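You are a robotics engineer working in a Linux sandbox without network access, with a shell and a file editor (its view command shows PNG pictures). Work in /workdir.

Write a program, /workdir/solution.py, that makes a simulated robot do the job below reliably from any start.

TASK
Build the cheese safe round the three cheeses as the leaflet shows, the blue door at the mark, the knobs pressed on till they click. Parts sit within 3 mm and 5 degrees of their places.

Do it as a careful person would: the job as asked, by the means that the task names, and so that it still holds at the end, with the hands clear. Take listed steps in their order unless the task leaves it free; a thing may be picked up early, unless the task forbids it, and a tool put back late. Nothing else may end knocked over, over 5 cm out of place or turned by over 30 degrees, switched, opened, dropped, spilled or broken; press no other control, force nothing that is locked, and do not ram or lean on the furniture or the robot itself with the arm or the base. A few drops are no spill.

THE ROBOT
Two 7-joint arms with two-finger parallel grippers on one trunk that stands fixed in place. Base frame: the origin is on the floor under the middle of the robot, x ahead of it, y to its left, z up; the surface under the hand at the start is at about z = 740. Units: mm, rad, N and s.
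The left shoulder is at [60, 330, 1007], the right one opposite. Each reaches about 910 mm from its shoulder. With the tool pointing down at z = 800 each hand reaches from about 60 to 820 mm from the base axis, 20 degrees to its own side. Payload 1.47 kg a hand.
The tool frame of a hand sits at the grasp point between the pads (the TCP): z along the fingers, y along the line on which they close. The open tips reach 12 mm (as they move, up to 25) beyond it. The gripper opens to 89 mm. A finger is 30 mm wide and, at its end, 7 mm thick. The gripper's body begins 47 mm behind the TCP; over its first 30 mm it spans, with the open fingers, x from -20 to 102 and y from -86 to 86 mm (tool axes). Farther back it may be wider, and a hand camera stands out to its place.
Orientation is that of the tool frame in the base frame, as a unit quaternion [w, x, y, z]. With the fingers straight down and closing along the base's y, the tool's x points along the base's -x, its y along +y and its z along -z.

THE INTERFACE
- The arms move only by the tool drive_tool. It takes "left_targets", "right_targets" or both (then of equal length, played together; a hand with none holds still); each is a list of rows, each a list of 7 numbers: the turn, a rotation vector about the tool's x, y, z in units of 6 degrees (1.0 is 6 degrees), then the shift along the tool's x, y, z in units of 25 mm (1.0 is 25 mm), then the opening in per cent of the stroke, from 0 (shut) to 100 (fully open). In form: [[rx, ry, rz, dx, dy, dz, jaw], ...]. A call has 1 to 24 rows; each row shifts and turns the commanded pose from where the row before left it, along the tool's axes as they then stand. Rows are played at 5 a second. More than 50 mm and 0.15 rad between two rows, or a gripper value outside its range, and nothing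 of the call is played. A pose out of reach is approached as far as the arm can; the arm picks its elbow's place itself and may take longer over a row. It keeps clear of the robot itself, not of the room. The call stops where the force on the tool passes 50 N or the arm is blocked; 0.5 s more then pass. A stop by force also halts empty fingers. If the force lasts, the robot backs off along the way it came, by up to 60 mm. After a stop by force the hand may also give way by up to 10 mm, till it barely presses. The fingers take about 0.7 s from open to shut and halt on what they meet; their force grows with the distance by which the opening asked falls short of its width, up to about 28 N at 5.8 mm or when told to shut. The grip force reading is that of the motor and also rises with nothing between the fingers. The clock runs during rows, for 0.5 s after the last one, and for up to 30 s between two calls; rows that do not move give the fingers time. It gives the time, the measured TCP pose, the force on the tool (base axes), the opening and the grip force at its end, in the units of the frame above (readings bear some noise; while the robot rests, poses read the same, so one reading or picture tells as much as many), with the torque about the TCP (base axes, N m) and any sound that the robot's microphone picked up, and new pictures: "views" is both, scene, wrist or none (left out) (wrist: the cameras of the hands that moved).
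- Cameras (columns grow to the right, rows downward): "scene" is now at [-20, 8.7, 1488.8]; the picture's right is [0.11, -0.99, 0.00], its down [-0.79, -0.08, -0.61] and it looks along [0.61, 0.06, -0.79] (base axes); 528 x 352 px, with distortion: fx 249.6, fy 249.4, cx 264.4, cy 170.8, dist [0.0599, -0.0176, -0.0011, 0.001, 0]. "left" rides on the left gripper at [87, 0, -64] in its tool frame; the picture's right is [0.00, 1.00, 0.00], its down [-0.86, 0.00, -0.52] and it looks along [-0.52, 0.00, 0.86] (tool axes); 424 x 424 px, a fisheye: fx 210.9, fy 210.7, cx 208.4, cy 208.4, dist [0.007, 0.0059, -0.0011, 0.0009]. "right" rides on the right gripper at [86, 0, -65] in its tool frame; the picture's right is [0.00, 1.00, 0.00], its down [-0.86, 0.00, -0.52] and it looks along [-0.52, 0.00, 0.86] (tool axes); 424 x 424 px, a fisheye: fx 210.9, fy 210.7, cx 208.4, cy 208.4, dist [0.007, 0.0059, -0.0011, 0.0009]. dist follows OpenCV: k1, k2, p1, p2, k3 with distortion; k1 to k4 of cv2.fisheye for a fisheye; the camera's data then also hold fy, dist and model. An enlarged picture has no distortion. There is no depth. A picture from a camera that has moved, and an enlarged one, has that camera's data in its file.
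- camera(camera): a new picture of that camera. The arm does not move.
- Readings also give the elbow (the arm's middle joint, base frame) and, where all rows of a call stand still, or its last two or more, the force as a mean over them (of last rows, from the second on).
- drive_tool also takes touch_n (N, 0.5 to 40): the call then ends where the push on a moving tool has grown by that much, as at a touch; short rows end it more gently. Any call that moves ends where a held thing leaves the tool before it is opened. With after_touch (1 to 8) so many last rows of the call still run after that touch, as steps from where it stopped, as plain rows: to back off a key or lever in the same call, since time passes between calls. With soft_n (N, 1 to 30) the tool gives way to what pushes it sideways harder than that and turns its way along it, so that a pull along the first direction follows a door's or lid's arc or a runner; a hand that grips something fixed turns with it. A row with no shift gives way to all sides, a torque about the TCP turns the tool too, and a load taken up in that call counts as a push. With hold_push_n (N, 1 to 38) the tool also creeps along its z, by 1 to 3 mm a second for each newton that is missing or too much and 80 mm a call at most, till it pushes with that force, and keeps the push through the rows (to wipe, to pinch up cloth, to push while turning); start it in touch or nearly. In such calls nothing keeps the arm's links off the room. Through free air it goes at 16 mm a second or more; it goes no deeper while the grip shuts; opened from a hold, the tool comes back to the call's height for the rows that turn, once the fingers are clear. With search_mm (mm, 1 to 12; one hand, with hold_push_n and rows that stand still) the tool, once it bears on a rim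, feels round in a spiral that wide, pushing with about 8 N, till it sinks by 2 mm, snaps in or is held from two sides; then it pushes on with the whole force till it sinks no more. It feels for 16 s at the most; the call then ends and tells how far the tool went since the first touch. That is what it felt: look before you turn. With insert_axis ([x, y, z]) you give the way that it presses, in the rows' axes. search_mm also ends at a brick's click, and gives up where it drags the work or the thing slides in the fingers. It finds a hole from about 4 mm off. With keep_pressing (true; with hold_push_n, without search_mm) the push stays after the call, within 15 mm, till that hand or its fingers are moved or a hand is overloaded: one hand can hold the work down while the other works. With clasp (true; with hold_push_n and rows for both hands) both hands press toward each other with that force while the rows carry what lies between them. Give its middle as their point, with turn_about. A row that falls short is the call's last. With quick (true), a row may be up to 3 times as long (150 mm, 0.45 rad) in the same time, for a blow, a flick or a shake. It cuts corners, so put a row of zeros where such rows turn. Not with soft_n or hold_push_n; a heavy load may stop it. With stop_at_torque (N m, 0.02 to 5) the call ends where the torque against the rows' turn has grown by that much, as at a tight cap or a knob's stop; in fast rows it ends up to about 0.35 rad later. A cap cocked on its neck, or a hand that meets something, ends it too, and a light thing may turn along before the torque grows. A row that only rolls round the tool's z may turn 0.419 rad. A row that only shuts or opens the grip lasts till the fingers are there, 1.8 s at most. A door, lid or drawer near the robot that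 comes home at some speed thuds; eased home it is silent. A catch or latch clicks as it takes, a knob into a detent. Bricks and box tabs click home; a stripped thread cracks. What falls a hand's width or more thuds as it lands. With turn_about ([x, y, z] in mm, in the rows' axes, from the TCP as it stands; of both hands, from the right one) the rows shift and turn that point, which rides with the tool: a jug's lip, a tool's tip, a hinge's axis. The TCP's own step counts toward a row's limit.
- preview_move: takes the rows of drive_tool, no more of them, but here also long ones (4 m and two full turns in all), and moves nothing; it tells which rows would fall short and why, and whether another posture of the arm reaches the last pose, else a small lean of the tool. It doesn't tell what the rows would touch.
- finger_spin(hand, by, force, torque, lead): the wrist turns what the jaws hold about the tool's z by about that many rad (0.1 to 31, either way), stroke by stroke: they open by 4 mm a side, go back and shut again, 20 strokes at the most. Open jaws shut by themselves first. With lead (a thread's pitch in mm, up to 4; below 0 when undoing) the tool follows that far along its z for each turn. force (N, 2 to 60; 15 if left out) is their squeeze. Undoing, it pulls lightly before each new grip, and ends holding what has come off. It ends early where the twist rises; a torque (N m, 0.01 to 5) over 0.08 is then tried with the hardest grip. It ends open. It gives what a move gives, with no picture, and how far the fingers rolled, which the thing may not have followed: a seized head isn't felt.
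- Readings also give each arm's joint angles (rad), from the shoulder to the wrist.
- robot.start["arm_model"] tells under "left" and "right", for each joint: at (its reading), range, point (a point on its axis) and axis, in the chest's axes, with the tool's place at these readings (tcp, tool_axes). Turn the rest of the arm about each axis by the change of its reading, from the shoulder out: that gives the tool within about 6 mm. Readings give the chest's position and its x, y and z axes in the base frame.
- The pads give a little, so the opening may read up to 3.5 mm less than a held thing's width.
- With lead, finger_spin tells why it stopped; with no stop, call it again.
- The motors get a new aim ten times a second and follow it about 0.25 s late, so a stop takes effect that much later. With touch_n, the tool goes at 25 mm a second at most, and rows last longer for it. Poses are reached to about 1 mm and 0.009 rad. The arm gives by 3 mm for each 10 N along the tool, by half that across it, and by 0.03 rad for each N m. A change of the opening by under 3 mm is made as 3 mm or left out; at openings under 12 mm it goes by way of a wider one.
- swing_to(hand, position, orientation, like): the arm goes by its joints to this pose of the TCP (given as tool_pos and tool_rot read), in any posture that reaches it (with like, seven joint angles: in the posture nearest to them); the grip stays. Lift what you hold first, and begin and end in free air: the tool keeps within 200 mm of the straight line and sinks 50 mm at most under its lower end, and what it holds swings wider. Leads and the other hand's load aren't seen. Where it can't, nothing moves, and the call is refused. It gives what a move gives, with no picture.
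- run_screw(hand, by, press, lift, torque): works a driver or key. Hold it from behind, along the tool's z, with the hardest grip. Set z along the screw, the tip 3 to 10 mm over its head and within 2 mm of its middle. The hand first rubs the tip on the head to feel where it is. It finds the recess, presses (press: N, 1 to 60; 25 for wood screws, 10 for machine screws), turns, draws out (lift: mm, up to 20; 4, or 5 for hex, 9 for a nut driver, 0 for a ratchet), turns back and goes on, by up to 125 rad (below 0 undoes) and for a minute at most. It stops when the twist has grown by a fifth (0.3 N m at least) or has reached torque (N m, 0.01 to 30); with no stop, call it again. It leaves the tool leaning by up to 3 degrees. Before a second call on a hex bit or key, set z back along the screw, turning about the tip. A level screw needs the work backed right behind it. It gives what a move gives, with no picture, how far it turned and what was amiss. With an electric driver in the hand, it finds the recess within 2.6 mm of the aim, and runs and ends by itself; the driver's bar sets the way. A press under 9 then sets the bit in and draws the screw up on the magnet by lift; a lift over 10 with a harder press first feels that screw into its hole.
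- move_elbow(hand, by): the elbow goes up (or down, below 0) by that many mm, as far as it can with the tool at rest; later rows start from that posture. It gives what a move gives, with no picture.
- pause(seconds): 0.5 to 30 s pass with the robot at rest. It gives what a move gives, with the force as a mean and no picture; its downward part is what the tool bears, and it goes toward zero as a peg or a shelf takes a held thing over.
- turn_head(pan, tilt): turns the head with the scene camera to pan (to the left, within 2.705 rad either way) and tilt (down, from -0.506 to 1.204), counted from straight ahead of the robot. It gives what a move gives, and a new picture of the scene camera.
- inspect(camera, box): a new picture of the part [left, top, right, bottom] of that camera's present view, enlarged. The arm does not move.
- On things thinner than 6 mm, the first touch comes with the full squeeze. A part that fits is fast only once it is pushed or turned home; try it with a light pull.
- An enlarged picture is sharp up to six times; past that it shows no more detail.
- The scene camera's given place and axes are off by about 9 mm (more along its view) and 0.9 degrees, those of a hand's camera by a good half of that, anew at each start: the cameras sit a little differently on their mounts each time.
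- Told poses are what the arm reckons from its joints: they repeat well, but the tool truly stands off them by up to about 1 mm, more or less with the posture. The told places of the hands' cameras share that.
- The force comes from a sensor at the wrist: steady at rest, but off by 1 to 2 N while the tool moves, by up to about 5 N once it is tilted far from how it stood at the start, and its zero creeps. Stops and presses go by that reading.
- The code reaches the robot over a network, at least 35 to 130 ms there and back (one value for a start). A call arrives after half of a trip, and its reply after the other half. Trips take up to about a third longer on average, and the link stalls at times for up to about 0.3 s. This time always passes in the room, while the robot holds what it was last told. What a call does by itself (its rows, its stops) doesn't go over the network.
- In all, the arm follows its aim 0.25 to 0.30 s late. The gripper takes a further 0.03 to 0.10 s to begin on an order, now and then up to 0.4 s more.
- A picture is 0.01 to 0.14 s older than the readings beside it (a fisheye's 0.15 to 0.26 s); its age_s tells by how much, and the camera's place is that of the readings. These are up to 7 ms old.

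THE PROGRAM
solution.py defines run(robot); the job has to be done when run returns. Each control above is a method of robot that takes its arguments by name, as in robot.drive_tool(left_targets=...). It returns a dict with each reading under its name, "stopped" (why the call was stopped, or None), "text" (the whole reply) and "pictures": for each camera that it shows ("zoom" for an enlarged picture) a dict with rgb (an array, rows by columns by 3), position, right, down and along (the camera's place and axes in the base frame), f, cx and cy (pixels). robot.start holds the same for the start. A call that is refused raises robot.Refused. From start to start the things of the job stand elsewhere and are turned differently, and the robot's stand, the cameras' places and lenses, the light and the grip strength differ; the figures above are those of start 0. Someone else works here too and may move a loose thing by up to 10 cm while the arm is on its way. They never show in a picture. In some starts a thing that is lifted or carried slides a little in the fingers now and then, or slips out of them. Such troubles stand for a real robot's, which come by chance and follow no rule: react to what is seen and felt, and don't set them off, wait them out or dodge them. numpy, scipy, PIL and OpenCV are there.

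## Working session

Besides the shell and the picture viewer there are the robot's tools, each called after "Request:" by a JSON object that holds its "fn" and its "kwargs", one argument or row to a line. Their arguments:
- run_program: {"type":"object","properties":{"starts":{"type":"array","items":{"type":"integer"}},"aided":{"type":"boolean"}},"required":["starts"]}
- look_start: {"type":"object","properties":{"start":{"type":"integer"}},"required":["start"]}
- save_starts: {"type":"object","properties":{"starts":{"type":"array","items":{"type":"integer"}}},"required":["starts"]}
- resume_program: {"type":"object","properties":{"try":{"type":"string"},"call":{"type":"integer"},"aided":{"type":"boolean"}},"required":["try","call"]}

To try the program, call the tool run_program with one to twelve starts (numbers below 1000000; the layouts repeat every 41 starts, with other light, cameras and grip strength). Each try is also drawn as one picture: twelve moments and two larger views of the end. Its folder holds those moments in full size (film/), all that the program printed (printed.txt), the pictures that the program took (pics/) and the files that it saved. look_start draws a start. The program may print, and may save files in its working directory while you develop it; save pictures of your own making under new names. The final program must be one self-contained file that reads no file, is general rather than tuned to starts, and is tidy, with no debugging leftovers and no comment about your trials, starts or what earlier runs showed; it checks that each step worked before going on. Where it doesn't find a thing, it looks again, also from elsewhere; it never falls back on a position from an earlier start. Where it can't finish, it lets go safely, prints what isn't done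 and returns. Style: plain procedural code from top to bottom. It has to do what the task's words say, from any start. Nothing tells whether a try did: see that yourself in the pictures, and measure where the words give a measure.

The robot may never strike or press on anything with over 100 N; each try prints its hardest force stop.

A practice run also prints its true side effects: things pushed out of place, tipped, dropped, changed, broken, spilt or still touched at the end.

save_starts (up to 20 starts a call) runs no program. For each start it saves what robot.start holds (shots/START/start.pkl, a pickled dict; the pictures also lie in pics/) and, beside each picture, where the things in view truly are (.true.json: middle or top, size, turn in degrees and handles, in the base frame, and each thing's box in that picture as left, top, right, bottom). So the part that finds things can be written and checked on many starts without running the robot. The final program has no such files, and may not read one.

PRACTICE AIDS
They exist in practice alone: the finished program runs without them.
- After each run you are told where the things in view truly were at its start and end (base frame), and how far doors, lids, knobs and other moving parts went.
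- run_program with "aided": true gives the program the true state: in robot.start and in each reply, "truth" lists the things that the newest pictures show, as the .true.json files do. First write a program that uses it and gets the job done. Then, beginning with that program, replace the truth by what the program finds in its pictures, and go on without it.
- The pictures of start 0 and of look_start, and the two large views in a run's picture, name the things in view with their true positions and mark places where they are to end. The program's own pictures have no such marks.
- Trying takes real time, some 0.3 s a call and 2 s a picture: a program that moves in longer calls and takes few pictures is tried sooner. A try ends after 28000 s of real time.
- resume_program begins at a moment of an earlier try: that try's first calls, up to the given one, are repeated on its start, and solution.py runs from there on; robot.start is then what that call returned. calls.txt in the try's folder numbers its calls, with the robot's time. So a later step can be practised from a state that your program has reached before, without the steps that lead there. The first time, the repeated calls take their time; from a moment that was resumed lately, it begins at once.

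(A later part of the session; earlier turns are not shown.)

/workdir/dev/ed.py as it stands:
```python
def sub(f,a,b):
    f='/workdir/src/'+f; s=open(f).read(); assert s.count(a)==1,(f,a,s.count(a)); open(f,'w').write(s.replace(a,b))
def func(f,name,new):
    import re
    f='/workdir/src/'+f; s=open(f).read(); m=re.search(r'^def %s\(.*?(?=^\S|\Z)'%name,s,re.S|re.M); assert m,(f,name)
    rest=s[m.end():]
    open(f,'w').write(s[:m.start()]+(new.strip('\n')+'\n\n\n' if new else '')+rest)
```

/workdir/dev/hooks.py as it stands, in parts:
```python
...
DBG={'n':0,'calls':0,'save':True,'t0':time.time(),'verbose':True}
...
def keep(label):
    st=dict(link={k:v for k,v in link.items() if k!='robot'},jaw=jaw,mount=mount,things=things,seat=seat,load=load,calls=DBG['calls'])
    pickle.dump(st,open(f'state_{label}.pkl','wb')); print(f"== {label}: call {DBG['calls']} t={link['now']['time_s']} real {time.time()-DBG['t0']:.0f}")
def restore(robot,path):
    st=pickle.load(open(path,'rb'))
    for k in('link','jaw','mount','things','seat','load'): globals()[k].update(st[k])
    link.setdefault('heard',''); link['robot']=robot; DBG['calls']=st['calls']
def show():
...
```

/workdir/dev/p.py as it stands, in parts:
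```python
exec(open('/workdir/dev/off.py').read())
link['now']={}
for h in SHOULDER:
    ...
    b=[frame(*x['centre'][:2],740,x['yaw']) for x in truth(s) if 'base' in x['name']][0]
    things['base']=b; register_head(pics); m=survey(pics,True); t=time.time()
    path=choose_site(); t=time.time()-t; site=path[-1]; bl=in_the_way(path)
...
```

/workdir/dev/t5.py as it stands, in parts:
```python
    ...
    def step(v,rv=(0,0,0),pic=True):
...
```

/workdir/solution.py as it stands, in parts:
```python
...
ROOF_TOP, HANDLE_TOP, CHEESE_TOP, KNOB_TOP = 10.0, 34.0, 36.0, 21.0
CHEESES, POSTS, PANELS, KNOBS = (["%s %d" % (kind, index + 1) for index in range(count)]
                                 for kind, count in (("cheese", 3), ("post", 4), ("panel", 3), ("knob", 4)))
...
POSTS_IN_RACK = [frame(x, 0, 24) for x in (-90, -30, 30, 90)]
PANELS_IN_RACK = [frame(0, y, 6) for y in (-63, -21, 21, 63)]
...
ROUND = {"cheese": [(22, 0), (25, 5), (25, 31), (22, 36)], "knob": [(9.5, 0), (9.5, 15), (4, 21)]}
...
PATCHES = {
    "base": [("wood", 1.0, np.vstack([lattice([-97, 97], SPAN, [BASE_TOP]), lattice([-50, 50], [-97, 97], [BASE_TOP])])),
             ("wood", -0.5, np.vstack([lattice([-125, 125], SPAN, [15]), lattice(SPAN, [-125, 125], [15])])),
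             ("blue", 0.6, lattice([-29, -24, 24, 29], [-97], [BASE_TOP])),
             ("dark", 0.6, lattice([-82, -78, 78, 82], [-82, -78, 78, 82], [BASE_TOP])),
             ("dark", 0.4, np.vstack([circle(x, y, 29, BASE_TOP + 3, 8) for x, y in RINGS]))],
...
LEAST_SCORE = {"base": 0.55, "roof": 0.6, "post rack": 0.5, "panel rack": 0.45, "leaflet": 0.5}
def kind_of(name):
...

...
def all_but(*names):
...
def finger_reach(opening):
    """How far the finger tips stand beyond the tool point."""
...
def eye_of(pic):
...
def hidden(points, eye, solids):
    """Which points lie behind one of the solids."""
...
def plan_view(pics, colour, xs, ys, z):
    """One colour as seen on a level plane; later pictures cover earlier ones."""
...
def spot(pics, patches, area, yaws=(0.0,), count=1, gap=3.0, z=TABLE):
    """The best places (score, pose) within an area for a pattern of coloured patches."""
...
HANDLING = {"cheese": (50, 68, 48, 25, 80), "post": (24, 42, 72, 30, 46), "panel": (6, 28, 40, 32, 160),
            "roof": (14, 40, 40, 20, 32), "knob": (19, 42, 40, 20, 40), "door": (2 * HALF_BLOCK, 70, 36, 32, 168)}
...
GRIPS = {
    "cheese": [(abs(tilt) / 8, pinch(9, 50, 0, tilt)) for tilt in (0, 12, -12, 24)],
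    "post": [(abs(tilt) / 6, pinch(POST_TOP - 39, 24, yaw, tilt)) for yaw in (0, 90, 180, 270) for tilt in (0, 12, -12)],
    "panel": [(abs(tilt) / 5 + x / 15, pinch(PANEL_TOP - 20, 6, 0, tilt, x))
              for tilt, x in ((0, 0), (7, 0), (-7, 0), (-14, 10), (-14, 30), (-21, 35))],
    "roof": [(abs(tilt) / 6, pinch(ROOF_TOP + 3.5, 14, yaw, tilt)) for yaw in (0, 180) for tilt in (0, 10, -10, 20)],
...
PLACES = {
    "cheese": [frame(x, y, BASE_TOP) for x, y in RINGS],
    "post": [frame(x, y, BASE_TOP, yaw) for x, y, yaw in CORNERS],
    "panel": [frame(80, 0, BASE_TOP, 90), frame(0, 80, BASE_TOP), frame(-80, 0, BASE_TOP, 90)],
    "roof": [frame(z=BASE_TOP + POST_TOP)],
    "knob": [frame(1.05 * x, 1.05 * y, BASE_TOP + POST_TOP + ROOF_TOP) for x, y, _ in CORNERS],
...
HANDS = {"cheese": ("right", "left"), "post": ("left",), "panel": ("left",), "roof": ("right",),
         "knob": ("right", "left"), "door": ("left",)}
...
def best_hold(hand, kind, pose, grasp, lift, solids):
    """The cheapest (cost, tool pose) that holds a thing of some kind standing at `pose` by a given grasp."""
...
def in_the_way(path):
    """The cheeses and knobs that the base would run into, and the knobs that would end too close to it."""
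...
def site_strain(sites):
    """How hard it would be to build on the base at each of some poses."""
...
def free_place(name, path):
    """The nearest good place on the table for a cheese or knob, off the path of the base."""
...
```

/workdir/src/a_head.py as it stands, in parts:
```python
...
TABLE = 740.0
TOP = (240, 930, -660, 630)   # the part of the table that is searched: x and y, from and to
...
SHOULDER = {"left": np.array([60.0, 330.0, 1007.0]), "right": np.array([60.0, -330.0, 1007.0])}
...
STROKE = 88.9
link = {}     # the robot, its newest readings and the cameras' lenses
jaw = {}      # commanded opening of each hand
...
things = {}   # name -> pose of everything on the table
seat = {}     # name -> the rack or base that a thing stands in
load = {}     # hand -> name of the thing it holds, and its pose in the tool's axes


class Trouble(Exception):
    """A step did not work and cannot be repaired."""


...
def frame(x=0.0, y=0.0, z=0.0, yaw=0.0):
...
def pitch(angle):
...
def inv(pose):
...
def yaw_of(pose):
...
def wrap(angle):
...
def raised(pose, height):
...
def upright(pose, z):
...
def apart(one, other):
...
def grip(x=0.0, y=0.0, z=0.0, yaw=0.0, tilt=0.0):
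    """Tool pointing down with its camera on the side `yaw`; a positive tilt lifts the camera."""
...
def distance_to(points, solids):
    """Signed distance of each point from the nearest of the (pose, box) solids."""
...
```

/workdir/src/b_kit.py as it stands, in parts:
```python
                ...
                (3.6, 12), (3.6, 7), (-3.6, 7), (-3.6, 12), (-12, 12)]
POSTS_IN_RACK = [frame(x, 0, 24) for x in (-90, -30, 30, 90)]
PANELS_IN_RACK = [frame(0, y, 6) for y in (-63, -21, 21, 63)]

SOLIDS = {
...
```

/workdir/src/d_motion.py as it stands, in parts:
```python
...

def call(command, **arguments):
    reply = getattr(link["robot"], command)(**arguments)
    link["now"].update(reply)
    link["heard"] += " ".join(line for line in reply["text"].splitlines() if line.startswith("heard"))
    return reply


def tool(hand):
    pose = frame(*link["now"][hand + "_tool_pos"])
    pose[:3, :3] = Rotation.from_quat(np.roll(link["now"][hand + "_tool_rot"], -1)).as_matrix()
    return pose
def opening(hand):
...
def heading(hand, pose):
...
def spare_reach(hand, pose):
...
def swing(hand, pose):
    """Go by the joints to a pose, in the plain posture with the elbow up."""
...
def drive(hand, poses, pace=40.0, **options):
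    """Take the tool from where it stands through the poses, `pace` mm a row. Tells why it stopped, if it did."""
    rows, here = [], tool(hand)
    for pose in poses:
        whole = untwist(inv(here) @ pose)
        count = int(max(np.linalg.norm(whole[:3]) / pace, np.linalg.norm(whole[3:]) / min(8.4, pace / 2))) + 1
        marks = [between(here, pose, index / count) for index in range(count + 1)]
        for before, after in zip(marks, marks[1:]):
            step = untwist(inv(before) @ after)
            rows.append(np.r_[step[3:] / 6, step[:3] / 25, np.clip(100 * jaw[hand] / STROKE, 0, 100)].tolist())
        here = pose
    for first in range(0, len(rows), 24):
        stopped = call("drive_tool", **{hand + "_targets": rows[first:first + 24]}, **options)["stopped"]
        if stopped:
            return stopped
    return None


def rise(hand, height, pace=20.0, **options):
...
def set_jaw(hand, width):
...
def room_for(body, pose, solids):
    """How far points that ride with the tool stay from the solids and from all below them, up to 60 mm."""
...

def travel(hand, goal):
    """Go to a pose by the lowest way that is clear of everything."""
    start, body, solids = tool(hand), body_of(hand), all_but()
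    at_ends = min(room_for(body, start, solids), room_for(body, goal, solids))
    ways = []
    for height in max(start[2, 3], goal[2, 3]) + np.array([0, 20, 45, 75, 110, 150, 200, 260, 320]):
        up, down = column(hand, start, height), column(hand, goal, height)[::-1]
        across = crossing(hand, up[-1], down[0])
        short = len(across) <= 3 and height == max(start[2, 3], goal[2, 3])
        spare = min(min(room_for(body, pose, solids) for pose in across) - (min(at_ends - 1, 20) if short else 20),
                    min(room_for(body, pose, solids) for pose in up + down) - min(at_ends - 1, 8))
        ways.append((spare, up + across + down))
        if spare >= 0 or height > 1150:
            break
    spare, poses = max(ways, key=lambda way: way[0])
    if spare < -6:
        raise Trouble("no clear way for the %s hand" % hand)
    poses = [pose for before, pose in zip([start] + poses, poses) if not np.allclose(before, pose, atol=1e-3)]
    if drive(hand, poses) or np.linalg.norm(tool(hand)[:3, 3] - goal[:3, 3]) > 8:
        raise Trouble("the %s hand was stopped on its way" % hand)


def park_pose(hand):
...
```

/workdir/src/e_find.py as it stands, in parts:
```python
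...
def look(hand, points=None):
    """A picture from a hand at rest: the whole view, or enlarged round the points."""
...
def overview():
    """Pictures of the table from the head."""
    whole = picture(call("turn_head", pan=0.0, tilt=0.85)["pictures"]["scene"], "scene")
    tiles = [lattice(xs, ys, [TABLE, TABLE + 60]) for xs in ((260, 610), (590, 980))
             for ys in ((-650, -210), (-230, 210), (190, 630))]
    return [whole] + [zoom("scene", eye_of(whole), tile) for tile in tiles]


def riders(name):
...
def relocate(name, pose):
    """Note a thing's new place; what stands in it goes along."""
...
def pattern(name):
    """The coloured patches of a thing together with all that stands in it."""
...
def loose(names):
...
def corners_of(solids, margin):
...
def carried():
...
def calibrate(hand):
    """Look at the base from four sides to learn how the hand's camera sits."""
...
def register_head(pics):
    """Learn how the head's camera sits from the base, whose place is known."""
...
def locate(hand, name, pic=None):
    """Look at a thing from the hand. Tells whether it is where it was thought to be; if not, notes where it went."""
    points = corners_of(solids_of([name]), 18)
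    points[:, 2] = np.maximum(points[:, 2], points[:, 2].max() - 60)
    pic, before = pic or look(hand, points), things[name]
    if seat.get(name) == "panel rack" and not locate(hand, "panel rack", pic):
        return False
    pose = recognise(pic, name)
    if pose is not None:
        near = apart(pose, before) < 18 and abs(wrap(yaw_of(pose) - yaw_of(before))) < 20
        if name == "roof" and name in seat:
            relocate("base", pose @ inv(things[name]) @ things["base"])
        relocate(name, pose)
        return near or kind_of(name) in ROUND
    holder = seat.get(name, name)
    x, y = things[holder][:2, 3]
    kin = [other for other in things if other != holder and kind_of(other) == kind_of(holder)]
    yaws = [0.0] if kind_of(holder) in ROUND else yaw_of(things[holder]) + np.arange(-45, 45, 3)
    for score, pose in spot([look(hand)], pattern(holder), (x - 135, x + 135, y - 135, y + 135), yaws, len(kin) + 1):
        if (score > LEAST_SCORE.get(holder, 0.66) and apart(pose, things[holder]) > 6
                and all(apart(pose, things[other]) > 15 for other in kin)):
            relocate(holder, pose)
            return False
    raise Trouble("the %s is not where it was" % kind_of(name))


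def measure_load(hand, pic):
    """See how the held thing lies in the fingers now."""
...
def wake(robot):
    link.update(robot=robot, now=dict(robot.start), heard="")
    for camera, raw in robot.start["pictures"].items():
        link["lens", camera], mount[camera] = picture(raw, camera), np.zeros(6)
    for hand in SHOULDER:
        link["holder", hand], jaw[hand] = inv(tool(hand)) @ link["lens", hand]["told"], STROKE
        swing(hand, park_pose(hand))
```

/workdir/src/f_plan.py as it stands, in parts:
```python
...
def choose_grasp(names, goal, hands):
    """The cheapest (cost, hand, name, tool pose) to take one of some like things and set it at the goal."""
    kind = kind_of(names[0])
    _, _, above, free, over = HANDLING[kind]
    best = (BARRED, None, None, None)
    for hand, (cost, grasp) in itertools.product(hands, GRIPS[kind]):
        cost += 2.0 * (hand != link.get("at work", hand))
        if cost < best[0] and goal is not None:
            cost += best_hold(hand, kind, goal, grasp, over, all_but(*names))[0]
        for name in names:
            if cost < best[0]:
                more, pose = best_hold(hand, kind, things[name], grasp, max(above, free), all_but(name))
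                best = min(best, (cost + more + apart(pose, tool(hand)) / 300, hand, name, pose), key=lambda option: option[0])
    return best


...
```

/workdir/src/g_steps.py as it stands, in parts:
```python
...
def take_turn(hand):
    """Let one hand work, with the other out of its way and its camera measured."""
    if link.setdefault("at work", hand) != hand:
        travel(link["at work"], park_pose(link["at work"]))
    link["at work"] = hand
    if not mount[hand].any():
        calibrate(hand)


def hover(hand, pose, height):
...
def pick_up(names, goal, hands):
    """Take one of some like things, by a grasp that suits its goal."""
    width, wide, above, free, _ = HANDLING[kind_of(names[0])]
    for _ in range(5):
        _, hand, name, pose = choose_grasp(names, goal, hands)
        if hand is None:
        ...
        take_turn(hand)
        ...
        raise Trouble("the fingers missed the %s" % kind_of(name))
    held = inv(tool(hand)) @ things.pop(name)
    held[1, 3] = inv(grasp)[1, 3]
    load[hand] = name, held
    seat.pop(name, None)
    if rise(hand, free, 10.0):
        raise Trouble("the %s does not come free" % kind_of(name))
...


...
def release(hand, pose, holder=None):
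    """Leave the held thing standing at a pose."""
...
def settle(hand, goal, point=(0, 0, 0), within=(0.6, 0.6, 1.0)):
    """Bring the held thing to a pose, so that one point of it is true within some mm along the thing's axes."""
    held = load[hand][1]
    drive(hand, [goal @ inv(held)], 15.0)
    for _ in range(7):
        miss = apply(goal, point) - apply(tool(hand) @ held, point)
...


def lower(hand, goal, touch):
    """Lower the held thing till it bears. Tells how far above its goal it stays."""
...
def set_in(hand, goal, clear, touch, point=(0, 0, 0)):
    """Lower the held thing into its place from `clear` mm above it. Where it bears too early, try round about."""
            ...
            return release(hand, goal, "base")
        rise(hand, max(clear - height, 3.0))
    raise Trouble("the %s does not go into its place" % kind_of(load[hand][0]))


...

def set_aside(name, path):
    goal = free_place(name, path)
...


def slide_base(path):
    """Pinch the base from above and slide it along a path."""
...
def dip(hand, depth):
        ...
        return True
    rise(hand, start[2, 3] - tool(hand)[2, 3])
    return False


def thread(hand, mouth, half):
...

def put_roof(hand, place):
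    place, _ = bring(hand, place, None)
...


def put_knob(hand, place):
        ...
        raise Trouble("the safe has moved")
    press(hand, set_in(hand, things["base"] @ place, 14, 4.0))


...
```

```bash
cd /workdir && cat > /tmp/e1.py <<'EOF'
exec(open('/workdir/dev/ed.py').read())
sub('a_head.py','''load = {}     # hand -> name of the thing it holds, and its pose in the tool's axes
''','''load = {}     # hand -> name of the thing it holds, and its pose in the tool's axes
fitted = []   # the parts that have been put in and checked
''')
sub('a_head.py','"""A step did not work and cannot be repaired."""','"""A step did not work."""')
func('d_motion.py','call','''
def call(command, **arguments):
    try:
        reply = getattr(link["robot"], command)(**arguments)
    except link["robot"].Refused as refusal:
        raise Trouble("the robot refused: %s" % refusal)
    link["now"].update(reply)
    link["heard"] += " ".join(line for line in reply["text"].splitlines() if line.startswith("heard"))
    return reply
''')
sub('d_motion.py','''        if stopped:
            return stopped
    return None
''','''        check_load(hand, stopped)
        if stopped:
            return stopped
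    return None


def check_load(hand, stopped):
    """If the held thing has left the fingers, note where it is to be looked for."""
    if hand not in load or jaw[hand] > 0:
        return
    name, held = load[hand]
    if opening(hand) < HANDLING[kind_of(name)][0] - 4.5 or "left the tool" in (stopped or ""):
        (home, holder), pose = link["taken from"], tool(hand) @ held
        things[name] = home if apart(pose, home) < 10 else upright(pose, TABLE)
        if holder and apart(pose, home) < 10:
            seat[name] = holder
        del load[hand]
        raise Trouble("the %s slipped out of the fingers" % kind_of(name))
''')
sub('d_motion.py','''        ways.append((spare, up + across + down))
''','''        ways.append((spare, up + across, down))
''')
sub('d_motion.py','''    spare, poses = max(ways, key=lambda way: way[0])
    if spare < -6:
        raise Trouble("no clear way for the %s hand" % hand)
    poses = [pose for before, pose in zip([start] + poses, poses) if not np.allclose(before, pose, atol=1e-3)]
    if drive(hand, poses) or np.linalg.norm(tool(hand)[:3, 3] - goal[:3, 3]) > 8:
        raise Trouble("the %s hand was stopped on its way" % hand)
''','''    spare, over, down = max(ways, key=lambda way: way[0])
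    if spare < -6:
        raise Trouble("no clear way for the %s hand" % hand)
    roomy = len(list(itertools.takewhile(lambda pose: room_for(body, pose, solids) > 11, down[1:]))) + 1
    if (drive(hand, distinct([start] + over + down[:roomy])) or drive(hand, distinct(down[roomy - 1:]), touch_n=8.0)
            or np.linalg.norm(tool(hand)[:3, 3] - goal[:3, 3]) > 8):
        raise Trouble("the %s hand was stopped on its way" % hand)
''')
sub('d_motion.py','''def travel(hand, goal):
    """Go to a pose by the lowest way that is clear of everything."""
''','''def distinct(poses):
    return [pose for before, pose in zip(poses, poses[1:]) if not np.allclose(before, pose, atol=1e-3)]


def travel(hand, goal):
    """Go to a pose by the lowest way that is clear of everything, feeling the way down where it is narrow."""
''')
func('e_find.py','survey','''
def missing():
    held = [name for name, _ in load.values()]
    return [name for name in list(LEAST_SCORE) + CHEESES + KNOBS if name not in things and name not in held]


def find_large(pics):
    """Find the table's front edge and the large things, with nothing known of them."""
    xs, ys = np.arange(150.0, 700.0, 2.0), np.arange(-300.0, 301.0, 20.0)
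    green = cv2.erode(plan_view(pics, "green", xs, ys, TABLE - 35), np.ones((7, 1), np.uint8)) > 0.7
    link["edge"] = theilslopes(xs[green.argmax(0)] - 6, ys, method="joint")[:2]
    things.clear()
    things.update({name: frame(z=TABLE, yaw=-90) for name in LEAST_SCORE})
    for rack, names, places in (("post rack", POSTS, POSTS_IN_RACK), ("panel rack", PANELS + ["door"], PANELS_IN_RACK)):
        for name, place in zip(names, places):
            things[name], seat[name] = things[rack] @ place, rack
    for name, least in LEAST_SCORE.items():
        sweep = {"leaflet": 44, "post rack": 90}.get(name, 180)
        (score, pose), = spot(pics, pattern(name), TOP, np.arange(-sweep, sweep, 3) - 90)
        if score < least:
            raise Trouble("the %s is not seen" % name)
        relocate(name, pose)


def follow(pics, name):
    """Look whether a thing has been moved a little way, and note where to. Tells whether it has."""
    (x, y, z), kind = things[name][:3, 3], kind_of(name)
    kin = [things[other] for other in things if other != name and kind_of(other) == kind]
    yaws = [0.0] if kind in ROUND else yaw_of(things[name]) + np.arange(-45, 46, 3)
    (stays, _), = spot(pics, pattern(name), (x - 3, x + 3, y - 3, y + 3), [yaw_of(things[name])], z=z)
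    for score, pose in spot(pics, pattern(name), (x - 135, x + 135, y - 135, y + 135), yaws, len(kin) + 1, z=z):
        if score > max(LEAST_SCORE.get(name, 0.66), stays + 0.1) and all(apart(pose, other) > 15 for other in kin):
            relocate(name, pose)
            return True
    return False


def find_small(pics):
    """Find the cheeses and knobs whose places are not known."""
    for names in (CHEESES, KNOBS):
        wanted = [name for name in missing() if name in names]
        for score, pose in spot(pics, PATCHES[kind_of(names[0])], TOP, count=len(names) + 4) if wanted else []:
            middle = raised(pose, 16)[None, :3, 3]
            if (wanted and score > 0.66 and distance_to(middle, all_but())[0] > 3
                    and not hidden(middle, eye_of(pics[0]), all_but())[0]):
                things[wanted.pop(0)] = pose
''')
sub('e_find.py','''    holder = seat.get(name, name)
    x, y = things[holder][:2, 3]
    kin = [other for other in things if other != holder and kind_of(other) == kind_of(holder)]
    yaws = [0.0] if kind_of(holder) in ROUND else yaw_of(things[holder]) + np.arange(-45, 45, 3)
    for score, pose in spot([look(hand)], pattern(holder), (x - 135, x + 135, y - 135, y + 135), yaws, len(kin) + 1):
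        if (score > LEAST_SCORE.get(holder, 0.66) and apart(pose, things[holder]) > 6
                and all(apart(pose, things[other]) > 15 for other in kin)):
            relocate(holder, pose)
            return False
    raise Trouble("the %s is not where it was" % kind_of(name))
''','''    if follow([look(hand)], seat.get(name, name)):
        return False
    if kind_of(name) in ROUND and name not in seat:
        del things[name]
    raise Trouble("the %s is not where it was" % kind_of(name))
''')
sub('e_find.py','''link["holder", hand], jaw[hand] = inv(tool(hand)) @ link["lens", hand]["told"], STROKE
        swing(hand, park_pose(hand))
''','''link["holder", hand], jaw[hand] = inv(tool(hand)) @ link["lens", hand]["told"], STROKE
''')
sub('g_steps.py','''    held = inv(tool(hand)) @ things.pop(name)
    held[1, 3] = inv(grasp)[1, 3]
    load[hand] = name, held
    seat.pop(name, None)
''','''    held = inv(tool(hand)) @ things[name]
    held[1, 3] = inv(grasp)[1, 3]
    load[hand], link["taken from"] = (name, held), (things.pop(name), seat.pop(name, None))
''')
sub('g_steps.py','''    width, wide, above, free, _ = HANDLING[kind_of(names[0])]
    for _ in range(5):''','''    if not names:
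        raise Trouble("a part is not to be found")
    width, wide, above, free, _ = HANDLING[kind_of(names[0])]
    for _ in range(5):''')
func('g_steps.py','set_aside','''
def set_down(hand, goal, holder=None):
    """Stand the held thing on the table or in a rack."""
    name, held = load[hand]
    _, pose = best_hold(hand, kind_of(name), goal, inv(held), 40, all_but(holder))
    hover(hand, pose, 40)
    measure_load(hand, look(hand, corners_of(carried(), 12)))
    settle(hand, raised(pose @ held, HANDLING[kind_of(name)][3]))
    lower(hand, pose @ held, 4.0)
    release(hand, pose @ held, holder)
''')
sub('g_steps.py','''        rise(hand, max(clear - height, 3.0))
''','''        rise(hand, max(clear - height, 3.0))
        measure_load(hand, look(hand, corners_of(carried(), 12)))
''')
sub('g_steps.py','''    rise(hand, start[2, 3] - tool(hand)[2, 3])
    return False
''','''    rise(hand, start[2, 3] - tool(hand)[2, 3])
    measure_load(hand, look(hand, corners_of(carried(), 12)))
    return False
''')
sub('g_steps.py','''    held = load[hand][1]
    side = max((-1, 1), key=lambda end: spare_reach(hand, mouth @ pitch(2.5 * end) @ inv(held)))
''','''    side = max((-1, 1), key=lambda end: spare_reach(hand, mouth @ pitch(2.5 * end) @ inv(load[hand][1])))
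''')
sub('g_steps.py','''def put_roof(hand, place):''','''def put_roof(hand, place):''')
EOF
python /tmp/e1.py
cat > src/z_run.py <<'EOF'
# ---------------------------------------------------------------- the job

def search(hand):
    """Look over the table from a hand for the cheeses and knobs that the head does not see."""
    side = np.sign(SHOULDER[hand][1])
    for x, y in ((430, 330), (560, 150), (480, -80)):
        if missing():
            take_turn(hand)
            hover(hand, grip(x, y * side, TABLE, heading(hand, grip(x, y * side))), 290)
            find_small([look(hand)])


def find_kit():
    """Find everything on the table, and learn from the base how the head's camera sits."""
    for hand in SHOULDER:
        swing(hand, park_pose(hand))
    link["at work"] = "right"
    pics = overview()
    find_large(pics)
    calibrate("right")
    register_head(pics)
    find_large(pics)
    find_small(pics)
    for hand in ("right", "left"):
        search(hand)
    if missing():
        raise Trouble("the %s is not seen" % kind_of(missing()[0]))


def place_base():
    """Slide the base to where both hands reach it well, with what is in its way set aside."""
    for _ in range(4):
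        path = choose_site()
        for name in in_the_way(path):
            goal = free_place(name, path)
            set_down(pick_up([name], goal, ("right",)), goal)
        if len(path) > 1:
            slide_base(path)
        if apart(things["base"], path[-1]) < 12 and abs(wrap(yaw_of(things["base"]) - yaw_of(path[-1]))) < 6:
            return
    raise Trouble("the base does not slide to its place")


def install(names, put, place):
    """Take one of some like parts and put it into a place on the base."""
    goal = things["base"] @ place
    waiting = [name for name in names if name in things and name not in fitted]
    misplaced = [name for name in waiting if seat.get(name) == "base"]
    hand = link["at work"]
    if hand not in load:
        hand = pick_up(misplaced or waiting, goal, HANDS[kind_of(names[0])])
    name, _ = load[hand]
    put(hand, place)
    fitted.append(name)


def clear_hand():
    """Put back what is held, and take the hand out of the way."""
    hand = link["at work"]
    if hand in load:
        set_down(hand, *link["taken from"])
    travel(hand, park_pose(hand))


def look_again():
    clear_hand()
    pics = overview()
    for name in loose(["base", "roof", "post rack", "panel rack"]):
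        follow(pics, name)
    find_small(pics)
    for hand in ("right", "left"):
        search(hand)


def persist(step, *arguments):
    """Do a step. After a mishap, look afresh and try again; a thing still in the hand gets a second try first."""
    for attempt in range(6):
        try:
            if attempt and step is not find_kit and not (load and attempt % 2 and step is install):
                look_again()
            return step(*arguments)
        except Trouble as trouble:
            reason = trouble
    raise reason


def far_first(kind):
    return sorted(PLACES[kind], key=lambda place: -apart(things["base"] @ place, frame(*SHOULDER["left"])))


def build():
    persist(find_kit)
    persist(place_base)
    for names, put in ((CHEESES, put_cheese), (POSTS, put_post), (PANELS, put_panel)):
        for place in far_first(kind_of(names[0])):
            persist(install, names, put, place)
    persist(inspect_safe, "right")
    persist(install, ["roof"], put_roof, PLACES["roof"][0])
    for place in far_first("knob"):
        persist(install, KNOBS, put_knob, place)
        persist(press, fitted[-1])
    persist(install, ["door"], put_door, PLACES["door"][0])


def run(robot):
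    wake(robot)
    try:
        build()
    except Trouble as trouble:
        left = [name for name in CHEESES + POSTS + PANELS + ["roof"] + KNOBS + ["door"] if name not in fitted]
        print("Stopped because %s. Not done: %s." % (trouble, ", ".join(left)))
    try:
        clear_hand()
    except Trouble as trouble:
        print("The hand is not clear: %s." % trouble)
EOF
cat > /tmp/e2.py <<'EOF'
exec(open('/workdir/dev/ed.py').read())
sub('g_steps.py','''    press(hand, set_in(hand, things["base"] @ place, 14, 4.0))
''','''    set_in(hand, things["base"] @ place, 14, 4.0)
''')
func('g_steps.py','press','''
def press(name):
    """Press a knob with the shut finger tips till it clicks."""
    hand = link["at work"]
    if apart(tool(hand), things[name]) > 40:
        hover(hand, best_hold(hand, "knob", things[name], GRIPS["knob"][0][1], 40, all_but(name))[1], 60)
        if not locate(hand, "roof"):
            raise Trouble("the safe has moved")
    top = tool(hand)
    top[:3, 3] = raised(things[name], KNOB_TOP)[:3, 3]
    top = top @ frame(z=-finger_reach(0.0))
    drive(hand, [raised(top, 12)])
    set_jaw(hand, 0.0)
    link["heard"] = ""
    for push in (18.0, 26.0, 34.0):
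        rise(hand, -60.0, 3.0, touch_n=push)
        drive(hand, [raised(top, 12)], 10.0)
        if "snap" in link["heard"] or "click" in link["heard"]:
            return
    raise Trouble("the knob does not click")
''')
EOF
python /tmp/e2.py
cat > dev/full.py <<'EOF'
# ---- dev tail
_persist=persist
DBG['step']=0; DBG['skip']=0
def persist(step,*a):
    DBG['step']+=1
    if DBG['step']<=DBG['skip']: return
    label=f"{DBG['step']:02d}"
    what=step.__name__+(' '+kind_of(a[0][0]) if step.__name__=='install' else '')
    print('## step',label,what)
    r=_persist(step,*a); keep(label)
    if DBG['step']<=2: show()
    return r
_init=Trouble.__init__
def _tinit(self,*a):
    _init(self,*a); fr=traceback.extract_stack()[:-1]
    print(f"!! [{DBG['calls']}] t={link['now']['time_s']} TROUBLE {a} in",' < '.join(f.name for f in fr[::-1][:6]))
Trouble.__init__=_tinit
_cg=choose_grasp
def choose_grasp(names,goal,hands):
    r=_cg(names,goal,hands)
    if goal is not None and r[1]: print(f"  [{DBG['calls']}] grasp cost {r[0]:.1f} {r[1]} {r[2]} at {things[r[2]][:3,3]} tilt {np.degrees(np.arccos(min(1,-r[3][2,2]))):.0f}")
    return r
_cs=choose_site
def choose_site():
    p=_cs(); print('  site',p[-1][:2,3],'from',p[0][:2,3],'turn',round(wrap(yaw_of(p[-1])-yaw_of(p[0]))),'strain',site_strain(p[-1][None]),in_the_way(p)); return p
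_fo=follow
def follow(pics,name):
    b=things[name][:2,3].copy(); r=_fo(pics,name); print(f"  [{DBG['calls']}] follow {name} {r} {b} -> {things[name][:2,3]}")
    if DBG['save']: pickle.dump([{k:v for k,v in p.items() if k not in('soft','colours')} for p in pics],open(f"follow{DBG['calls']:03d}.pkl",'wb'))
    return r
_ov=overview
def overview():
    pics=_ov(); pickle.dump([{k:v for k,v in p.items() if k not in('soft','colours')} for p in pics],open(f"survey{DBG['calls']:03d}.pkl",'wb')); return pics
_run=run
RESUME=None
def run(robot):
    global wake
    if RESUME:
        DBG['skip']=RESUME[1]; wake=lambda r: restore(r,f'/workdir/runs/{RESUME[0]}/state_{RESUME[1]:02d}.pkl')
    try: _run(robot)
    except Exception: traceback.print_exc(file=__import__('sys').stdout); print('!! CRASH')
    print('== end',link['now']['time_s'],'real',round(time.time()-DBG['t0']),'fitted',len(fitted)); show()
EOF
python - <<'EOF'
s=open('/workdir/dev/hooks.py').read()
s=s.replace("load=load,calls","load=load,fitted=fitted,calls").replace("link.setdefault('heard','');","fitted[:]=st.get('fitted',[]); link.setdefault('heard','');")
open('/workdir/dev/hooks.py','w').write(s)
EOF
cat > dev/build.sh <<'EOF'
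#!/bin/bash
# usage: build.sh            final program
#        build.sh dev        with logging
#        build.sh RUN STEP   with logging, resuming after that step of that run
#        build.sh file.py    with a test file
cd /workdir
if [ -z "$1" ]; then cat src/[a-z]_*.py > solution.py
elif [ -f "$1" ]; then cat src/[a-z]_*.py dev/hooks.py dev/full.py "$1" > solution.py
else cat src/[a-z]_*.py dev/hooks.py dev/full.py > solution.py
  if [ -n "$2" ]; then r=$(basename $(ls -d runs/$1*|head -1)); echo "RESUME=('$r',$2)" >> solution.py; grep "== $(printf %02d $2):" runs/$r/printed.txt; fi
fi
python -m py_compile solution.py && (python -m pyflakes solution.py 2>/dev/null | grep -v redefinition; wc -l solution.py)
EOF
dev/build.sh dev; cat dev/off.py | head -30
```

```text
1579 solution.py
# offline loader
import sys, pickle, json, time, glob
from PIL import Image
for f in sorted(glob.glob('/workdir/src/[a-y]_*.py')): exec(compile(open(f).read(),f,'exec'))
np.set_printoptions(precision=2,suppress=True,linewidth=200)
for c in('scene','left','right'): mount[c]=np.zeros(6)
def loadpic(path):
    d=json.load(open(path+'.json')); d['rgb']=np.array(Image.open(path+'.png').convert('RGB')); return d
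def truth(s): return json.load(open(f'/workdir/shots/{s}/pics/000_scene.true.json'))['things']
def draw(pic,items,k=2):
    im=cv2.resize(np.asarray(pic['rgb']),None,fx=k,fy=k,interpolation=cv2.INTER_CUBIC)
    for kind,pose,edges in items:
        pts,_=outline(pic,kind,pose,EDGES.get(kind) if edges is None else edges,[])
        if len(pts):
            for u in project(pic,eye_of(pic),apply(pose,pts)): cv2.circle(im,tuple(np.rint(((u+.5)*k-.5)*16).astype(int).tolist()),14,(255,0,255),-1,cv2.LINE_AA,4)
    return im
def save(ims,cols,name='/workdir/dev/m.png'):
    h=max(i.shape[0] for i in ims); w=max(i.shape[1] for i in ims); rows=(len(ims)+cols-1)//cols
    M=np.zeros((rows*h,cols*w,3),np.uint8)
    for k,i in enumerate(ims): M[(k//cols)*h:(k//cols)*h+i.shape[0],(k%cols)*w:(k%cols)*w+i.shape[1]]=i
    Image.fromarray(M).save(name)
def replay(path):
    slim,kind,pose,span,slack,edges,others,pivot,m=pickle.load(open(path,'rb')); mount.update(m)
    pics=[dict(p,soft=cv2.GaussianBlur(np.asarray(p["rgb"], np.float32), (0, 0), 0.7)) for p in slim]
    return pics,kind,pose,span,slack,edges,others,pivot
def misses(pic,kind,pose,edges=None,others=(),lit=False,reach=4):
    pts,ways=outline(pic,kind,pose,EDGES.get(kind) if edges is None else edges,list(others))
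    pts,pix,nor=edge_matches(pic,pose,pts,ways,reach,lit)
    s=np.linalg.norm(sensitivity(pic,pose,pts,nor)[:,:3],axis=1)
    return pts,((pix-project(pic,eye_of(pic),apply(pose,pts)))*nor).sum(1)/s
```

```bash
cd /workdir && cat > /tmp/e3.py <<'EOF'
exec(open('/workdir/dev/ed.py').read())
func('e_find.py','find_large','''
def find_edge(pics):
    xs, ys = np.arange(150.0, 700.0, 2.0), np.arange(-300.0, 301.0, 20.0)
    green = cv2.erode(plan_view(pics, "green", xs, ys, TABLE - 35), np.ones((7, 1), np.uint8)) > 0.7
    link["edge"] = theilslopes(xs[green.argmax(0)] - 6, ys, method="joint")[:2]


def forget(name):
    for other in riders(name) + [name]:
        del things[other]
        seat.pop(other, None)


def survey(pics):
    """Look in pictures for the things whose places are not known."""
    for name in [name for name in missing() if name in LEAST_SCORE]:
        things[name] = np.eye(4)
        for other, place in RACKED.get(name, {}).items():
            things[other], seat[other] = place, name
        sweep = {"leaflet": 44, "post rack": 90}.get(name, 180)
        (score, pose), = spot(pics, pattern(name), TOP, np.arange(-sweep, sweep, 3) - 90)
        relocate(name, pose)
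        if score < LEAST_SCORE[name]:
            forget(name)
    for names in (CHEESES, KNOBS):
        wanted = [name for name in missing() if name in names]
        for score, pose in spot(pics, PATCHES[kind_of(names[0])], TOP, count=len(names) + 4) if wanted else []:
            middle = raised(pose, 16)[None, :3, 3]
            if (wanted and score > 0.66 and distance_to(middle, all_but())[0] > 3
                    and not hidden(middle, eye_of(pics[0]), all_but())[0]):
                things[wanted.pop(0)] = pose
''')
func('e_find.py','find_small','')
sub('e_find.py','''        del things[name]
    raise Trouble("the %s is not where''','''        forget(name)
    raise Trouble("the %s is not where''')
sub('b_kit.py','''POSTS_IN_RACK = [frame(x, 0, 24) for x in (-90, -30, 30, 90)]
PANELS_IN_RACK = [frame(0, y, 6) for y in (-63, -21, 21, 63)]
''','''RACKED = {"post rack": {name: frame(x, 0, 24) for name, x in zip(POSTS, (-90, -30, 30, 90))},
          "panel rack": {name: frame(0, y, 6) for name, y in zip(PANELS + ["door"], (-63, -21, 21, 63))}}
''')
sub('e_find.py','''link.update(robot=robot, now=dict(robot.start), heard="")''','''link.update({"robot": robot, "now": dict(robot.start), "heard": "", "at work": "right",
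                 "pans": itertools.cycle((0.0, 0.1, -0.1))})''')
sub('e_find.py','pan=0.0, tilt','pan=next(link["pans"]), tilt')
sub('g_steps.py','''    if link.setdefault("at work", hand) != hand:''','''    if link["at work"] != hand:''')
sub('f_plan.py','''(hand != link.get("at work", hand))''','''(hand != link["at work"])''')
func('z_run.py','search','''
def search(pics):
    """Find all that is missing: in the head's pictures first, then from the hands."""
    survey(pics)
    for hand, (x, y) in itertools.product(("right", "left"), ((430, 330), (560, 150), (480, -80))):
        if missing():
            take_turn(hand)
            view = grip(x, y * np.sign(SHOULDER[hand][1]), TABLE)
            hover(hand, grip(*view[:3, 3], heading(hand, view)), 290)
            survey([look(hand)])
    if missing():
        raise Trouble("the %s is not seen" % kind_of(missing()[0]))
''')
func('z_run.py','find_kit','''
def find_kit():
    """Find everything on the table, and learn from the base how the cameras sit."""
    for hand in SHOULDER:
        swing(hand, park_pose(hand))
    things.clear()
    pics = overview()
    survey(pics)
    if "base" not in things:
        raise Trouble("the base is not seen")
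    take_turn("right")
    register_head(pics)
    find_edge(pics)
    for name in loose(list(things)):
        if name != "base":
            forget(name)
    search(pics)
''')
sub('z_run.py','''    find_small(pics)
    for hand in ("right", "left"):
        search(hand)
''','''    search(pics)
''')
EOF
python /tmp/e3.py; sed -i 's/for k,v in link.items() if k!=.robot./for k,v in link.items() if k not in("robot","pans")/; s/link.setdefault(.heard.,..);/link.setdefault("heard",""); link["pans"]=itertools.cycle((0.1,-0.1,0.0));/' dev/hooks.py; grep -n "pans" dev/hooks.py | cut -c1-150
python - <<'EOF'
s=open('/workdir/dev/p.py').read()
s=s.replace("link['now']={}","link['now']={}; link['at work']='right'").replace("things['base']=b; register_head(pics); m=survey(pics,True);","things['base']=b; register_head(pics); find_edge(pics); survey(pics); m=missing();")
open('/workdir/dev/p.py','w').write(s)
EOF
time python dev/p.py | grep -v "rack err"
```

```text
30:    st=dict(link={k:v for k,v in link.items() if k not in("robot","pans")},jaw=jaw,mount=mount,things=things,seat=seat,load=load,fitted=fitted,call
35:    fitted[:]=st.get('fitted',[]); link.setdefault("heard",""); link["pans"]=itertools.cycle((0.1,-0.1,0.0)); link['robot']=robot; DBG['calls']=st[
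0 [] site [530. -70.] turn -15 dL 617 strain [9.44] grip 1.3 ('right', 51) ['cheese 1', 'knob 1', 'knob 3', 'knob 4'] 1.1s
1 [] site [550.  90.] turn 0 dL 546 strain [2.36] grip 0.0 ('right', 28) ['knob 1', 'knob 3'] 3.4s
2 [] site [520. 130.] turn 13 dL 502 strain [1.66] grip 0.5 ('right', 28) ['knob 1', 'knob 2', 'knob 3'] 5.8s
3 [] site [490.   0.] turn 8 dL 542 strain [1.62] grip 0.0 ('right', 28) ['knob 2', 'knob 3'] 5.3s
4 [] site [550.   0.] turn -98 dL 591 strain [7.89] grip 2.1 ('right', 46) ['knob 1', 'knob 2', 'knob 3', 'knob 4'] 1.0s
5 [] site [480. -20.] turn 0 dL 547 strain [1.64] grip 0.0 ('right', 28) ['knob 1', 'knob 2', 'knob 3', 'knob 4'] 1.6s
6 [] site [530.  70.] turn 8 dL 537 strain [1.81] grip 0.0 ('right', 28) ['knob 1', 'knob 2', 'knob 3', 'knob 4'] 4.1s
7 [] site [550. 100.] turn -26 dL 541 strain [1.91] grip 1.1 ('right', 51) ['knob 1', 'knob 2', 'knob 3', 'knob 4'] 3.7s
8 [] site [550. 100.] turn 25 dL 541 strain [1.71] grip 0.0 ('right', 28) ['knob 1', 'knob 2', 'knob 4'] 5.4s
9 [] site [580.  40.] turn 49 dL 595 strain [5.66] grip 1.3 ('right', 46) ['cheese 3', 'knob 1', 'knob 2', 'knob 3', 'knob 4'] 1.4s
10 [] site [512.  94.] turn 0 dL 510 strain [1.44] grip 0 (None, None) ['knob 1', 'knob 3', 'knob 4'] 2.3s
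11 [] site [480. -40.] turn -9 dL 560 strain [3.35] grip 0.0 ('right', 28) ['cheese 3', 'knob 1', 'knob 2', 'knob 3', 'knob 4'] 2.8s
real	1m20.173s
user	1m19.447s
sys	0m1.414s
```

```bash
cd /workdir && dev/build.sh dev
```

```text
1585 solution.py
```

Request:
{"fn": "run_program", "kwargs": {
  "starts": [4,0]
}}

```text
start 4: the program ran to its end; ended at 387 s after 290 calls; force stops 0; side effects: none; picture: runs/024_start4/film.png
truly, at the start (base frame, mm): cheese safe base middle [710.0, 60.0, 757.0], turned -82.0 degrees; small round cheese middle [536.0, -163.0, 758.0], turned 112.0 degrees; small round cheese middle [550.0, -266.0, 758.0], turned 65.0 degrees; small round cheese middle [518.0, -412.0, 758.0], turned 3.0 degrees; grooved post middle [532.0, 328.0, 831.0], turned -92.0 degrees; grooved post middle [530.0, 268.0, 831.0], turned -92.0 degrees; grooved post middle [527.0, 208.0, 831.0], turned 88.0 degrees; grooved post middle [525.0, 148.0, 831.0], turned -2.0 degrees; gauze panel middle [662.0, 306.0, 810.0], turned -94.0 degrees; gauze panel middle [704.0, 303.0, 810.0], turned -94.0 degrees; gauze panel middle [746.0, 300.0, 810.0], turned -94.0 degrees; sliding door panel middle [790.0, 297.0, 829.0], turned -94.0 degrees; cheese safe roof middle [722.0, -242.0, 757.0], turned -10.0 degrees; post knob middle [507.0, 28.0, 750.0], turned 169.0 degrees; post knob middle [553.0, 42.0, 750.0], turned 58.0 degrees; post knob middle [518.0, -35.0, 750.0], turned 143.0 degrees
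truly, at the end (base frame, mm): cheese safe base middle [570.0, -1.0, 757.0], turned -90.0 degrees; small round cheese middle [539.0, -37.0, 788.0], turned 113.0 degrees; small round cheese middle [601.0, -2.0, 788.0], turned 65.0 degrees; small round cheese middle [539.0, 34.0, 788.0], turned -102.0 degrees; grooved post middle [532.0, 328.0, 831.0], turned -92.0 degrees; grooved post middle [530.0, 268.0, 831.0], turned -92.0 degrees; grooved post middle [527.0, 208.0, 831.0], turned 88.0 degrees; grooved post middle [650.0, -81.0, 837.0], turned 90.0 degrees; gauze panel middle [662.0, 306.0, 810.0], turned -94.0 degrees; gauze panel middle [704.0, 303.0, 810.0], turned -94.0 degrees; gauze panel middle [746.0, 300.0, 810.0], turned -94.0 degrees; sliding door panel middle [790.0, 297.0, 829.0], turned -94.0 degrees; cheese safe roof middle [722.0, -242.0, 757.0], turned -10.0 degrees; post knob middle [613.0, -415.0, 750.0], turned 168.0 degrees; post knob middle [507.0, -331.0, 750.0], turned 58.0 degrees; post knob middle [566.0, -488.0, 750.0], turned 128.0 degrees
ocate < pick_up < install < persist < persist < build
  [258] follow base False [568.97  -2.43] -> [568.97  -2.43]
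  [258] follow roof False [ 720. -243.] -> [ 720. -243.]
  [258] follow post rack False [516. 237.] -> [516. 237.]
  [258] follow panel rack False [714. 297.] -> [714. 297.]
  [258] grasp cost 2.0 left post 2 at [516. 267. 764.] tilt 0
  [261] fit#51 post d[-0.59  1.56  0.    0.    0.   -2.03] share 0.50 at [517.56 267.59 764.  ] -92.0
  [263] follow post rack False [516. 237.] -> [516. 237.]
!! [263] t=359.1 TROUBLE ('the post is not where it was',) in locate < pick_up < install < persist < persist < build
  [271] follow base False [568.97  -2.43] -> [568.97  -2.43]
  [271] follow roof False [ 720. -243.] -> [ 720. -243.]
  [271] follow post rack False [516. 237.] -> [516. 237.]
  [271] follow panel rack False [714. 297.] -> [714. 297.]
  [271] grasp cost 2.0 left post 2 at [516. 267. 764.] tilt 0
  [274] fit#52 post d[-0.31  1.69  0.    0.    0.   -2.19] share 0.46 at [517.69 267.31 764.  ] -92.2
  [276] follow post rack False [516. 237.] -> [516. 237.]
!! [276] t=370.9 TROUBLE ('the post is not where it was',) in locate < pick_up < install < persist < persist < build
  [284] follow base False [568.97  -2.43] -> [568.97  -2.43]
  [284] follow roof False [ 720. -243.] -> [ 720. -243.]
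  [284] follow post rack False [516. 237.] -> [516. 237.]
  [284] follow panel rack False [714. 297.] -> [714. 297.]
  [284] grasp cost 2.0 left post 2 at [516. 267. 764.] tilt 0
  [287] fit#53 post d[-0.54  1.47  0.    0.    0.   -2.26] share 0.54 at [517.47 267.54 764.  ] -92.3
  [289] follow post rack False [516. 237.] -> [516. 237.]
!! [289] t=383.2 TROUBLE ('the post is not where it was',) in locate < pick_up < install < persist < persist < build
Stopped because the post is not where it was. Not done: post 1, post 2, post 3, panel 1, panel 2, panel 3, roof, knob 1, knob 2, knob 3, knob 4, door.
== end 386.6 real 593 fitted 4
base 569.0,-2.4,-89.6 | roof 720.0,-243.0,-9.0 | post rack 516.0,237.0,-90.0 | post 1 526.5,317.5,85.4 | post 2 516.0,267.0,-90.0 | post 3 516.0,207.0,-90.0 | panel rack 714.0,297.0,-93.0 | panel 1 651.1,300.3,-93.0 | panel 2 693.0,298.1,-93.0 | panel 3 735.0,295.9,-93.0 | door 776.9,293.7,-93.0 | leaflet 894.0,-24.0,-80.0 | knob 1 612.0,-416.0,-0.0 | knob 2 564.0,-488.0,-15.0 | knob 3 660.0,-476.0,-60.0 | knob 4 504.0,-332.0,0.0 | cheese 3 600.5,-2.2,0.4 | cheese 2 537.7,-39.0,0.4 | cheese 1 537.2,33.8,-104.6 | post 4 649.8,-81.8,90.6

start 0: the program ran to its end; ended at 365 s after 257 calls; force stops 0; side effects: none; picture: runs/024_start0/film.png
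truly, at the start (base frame, mm): cheese safe base middle [722.0, -12.0, 757.0], turned 105.0 degrees; small round cheese middle [464.0, -150.0, 758.0], turned 167.0 degrees; small round cheese middle [502.0, -291.0, 758.0], turned -84.0 degrees; small round cheese middle [472.0, -370.0, 758.0], turned -168.0 degrees; grooved post middle [523.0, 276.0, 831.0], turned -91.0 degrees; grooved post middle [522.0, 216.0, 831.0], turned -91.0 degrees; grooved post middle [521.0, 156.0, 831.0], turned 89.0 degrees; grooved post middle [520.0, 96.0, 831.0], turned -1.0 degrees; gauze panel middle [688.0, 324.0, 810.0], turned -127.0 degrees; gauze panel middle [722.0, 299.0, 810.0], turned -127.0 degrees; gauze panel middle [755.0, 273.0, 810.0], turned -127.0 degrees; sliding door panel middle [790.0, 247.0, 829.0], turned -127.0 degrees; cheese safe roof middle [755.0, -371.0, 757.0], turned -164.0 degrees; post knob middle [538.0, -17.0, 750.0], turned 158.0 degrees; post knob middle [433.0, 140.0, 750.0], turned 163.0 degrees; post knob middle [539.0, -70.0, 750.0], turned 62.0 degrees
truly, at the end (base frame, mm): cheese safe base middle [532.0, -68.0, 757.0], turned 90.0 degrees; small round cheese middle [565.0, -379.0, 758.0], turned 137.0 degrees; small round cheese middle [476.0, -199.0, 758.0], turned -77.0 degrees; small round cheese middle [472.0, -370.0, 758.0], turned -168.0 degrees; grooved post middle [523.0, 276.0, 831.0], turned -91.0 degrees; grooved post middle [522.0, 216.0, 831.0], turned -91.0 degrees; grooved post middle [521.0, 156.0, 831.0], turned 89.0 degrees; grooved post middle [520.0, 96.0, 831.0], turned -1.0 degrees; gauze panel middle [688.0, 324.0, 810.0], turned -127.0 degrees; gauze panel middle [722.0, 299.0, 810.0], turned -127.0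 degrees; gauze panel middle [755.0, 273.0, 810.0], turned -127.0 degrees; sliding door panel middle [790.0, 247.0, 829.0], turned -127.0 degrees; cheese safe roof middle [755.0, -371.0, 757.0], turned -164.0 degrees; post knob middle [516.0, -452.0, 750.0], turned 129.0 degrees; post knob middle [433.0, 140.0, 750.0], turned 163.0 degrees; post knob middle [480.0, -511.0, 750.0], turned 62.0 degrees
42.   -70.66 737.98] 89.5
  [162] fit#28 base d[-0.43 -0.36 -2.4  -0.37 -0.45  1.52] share 0.95 at [538.35 -60.1  737.6 ] 89.5
  [162] adjust t=233.0 ['left', 0.0] -> True pos [534.4 -64.1 985.2] F [-0.5 -0.3 -0.3] w 88.8 g 0.0 [ 0.24  6.84  2.28 -0.72  0.09 -0.04] [531.08 -68.31] 89.63
!! [171] t=246.2 TROUBLE ('the cheese is not seen',) in search < look_again < persist < persist < build < run
  [179] follow base False [531.08 -68.31] -> [531.08 -68.31]
  [179] follow roof False [ 756. -372.] -> [ 756. -372.]
  [179] follow post rack False [513. 186.] -> [513. 186.]
  [179] follow panel rack False [738. 285.] -> [738. 285.]
!! [199] t=285.6 TROUBLE ('the cheese is not seen',) in search < look_again < persist < persist < build < run
  [207] follow base False [531.08 -68.31] -> [531.08 -68.31]
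  [207] follow roof False [ 756. -372.] -> [ 756. -372.]
  [207] follow post rack False [513. 186.] -> [513. 186.]
  [207] follow panel rack False [738. 285.] -> [738. 285.]
!! [227] t=323.9 TROUBLE ('the cheese is not seen',) in search < look_again < persist < persist < build < run
  [235] follow base False [531.08 -68.31] -> [531.08 -68.31]
  [235] follow roof False [ 756. -372.] -> [ 756. -372.]
  [235] follow post rack False [513. 186.] -> [513. 186.]
  [235] follow panel rack False [738. 285.] -> [738. 285.]
!! [255] t=363.1 TROUBLE ('the cheese is not seen',) in search < look_again < persist < persist < build < run
!! [256] t=364.2 TROUBLE ('the left hand was stopped on its way',) in travel < clear_hand < look_again < persist < persist < build
Stopped because the left hand was stopped on its way. Not done: cheese 1, cheese 2, cheese 3, post 1, post 2, post 3, post 4, panel 1, panel 2, panel 3, roof, knob 1, knob 2, knob 3, knob 4, door.
!! [257] t=365.2 TROUBLE ('the left hand was stopped on its way',) in travel < clear_hand < run < run < <module> < _run_code
The hand is not clear: the left hand was stopped on its way.
== end 365.2 real 554 fitted 0
base 531.1,-68.3,89.6 | roof 756.0,-372.0,-165.0 | post rack 513.0,186.0,-93.0 | post 1 517.7,275.9,-93.0 | post 2 514.6,216.0,-93.0 | post 3 511.4,156.0,-93.0 | post 4 508.3,96.1,-93.0 | panel rack 738.0,285.0,-129.0 | panel 1 689.0,324.6,-129.0 | panel 2 721.7,298.2,-129.0 | panel 3 754.3,271.8,-129.0 | door 787.0,245.4,-129.0 | leaflet 888.0,42.0,-92.0 | cheese 2 471.0,-372.0,0.0 | knob 4 432.0,138.0,0.0 | cheese 3 564.0,-380.0,-30.0 | knob 1 516.0,-452.0,-30.0 | knob 2 588.0,-464.0,-0.0 | knob 3 480.0,-512.0,0.0
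```

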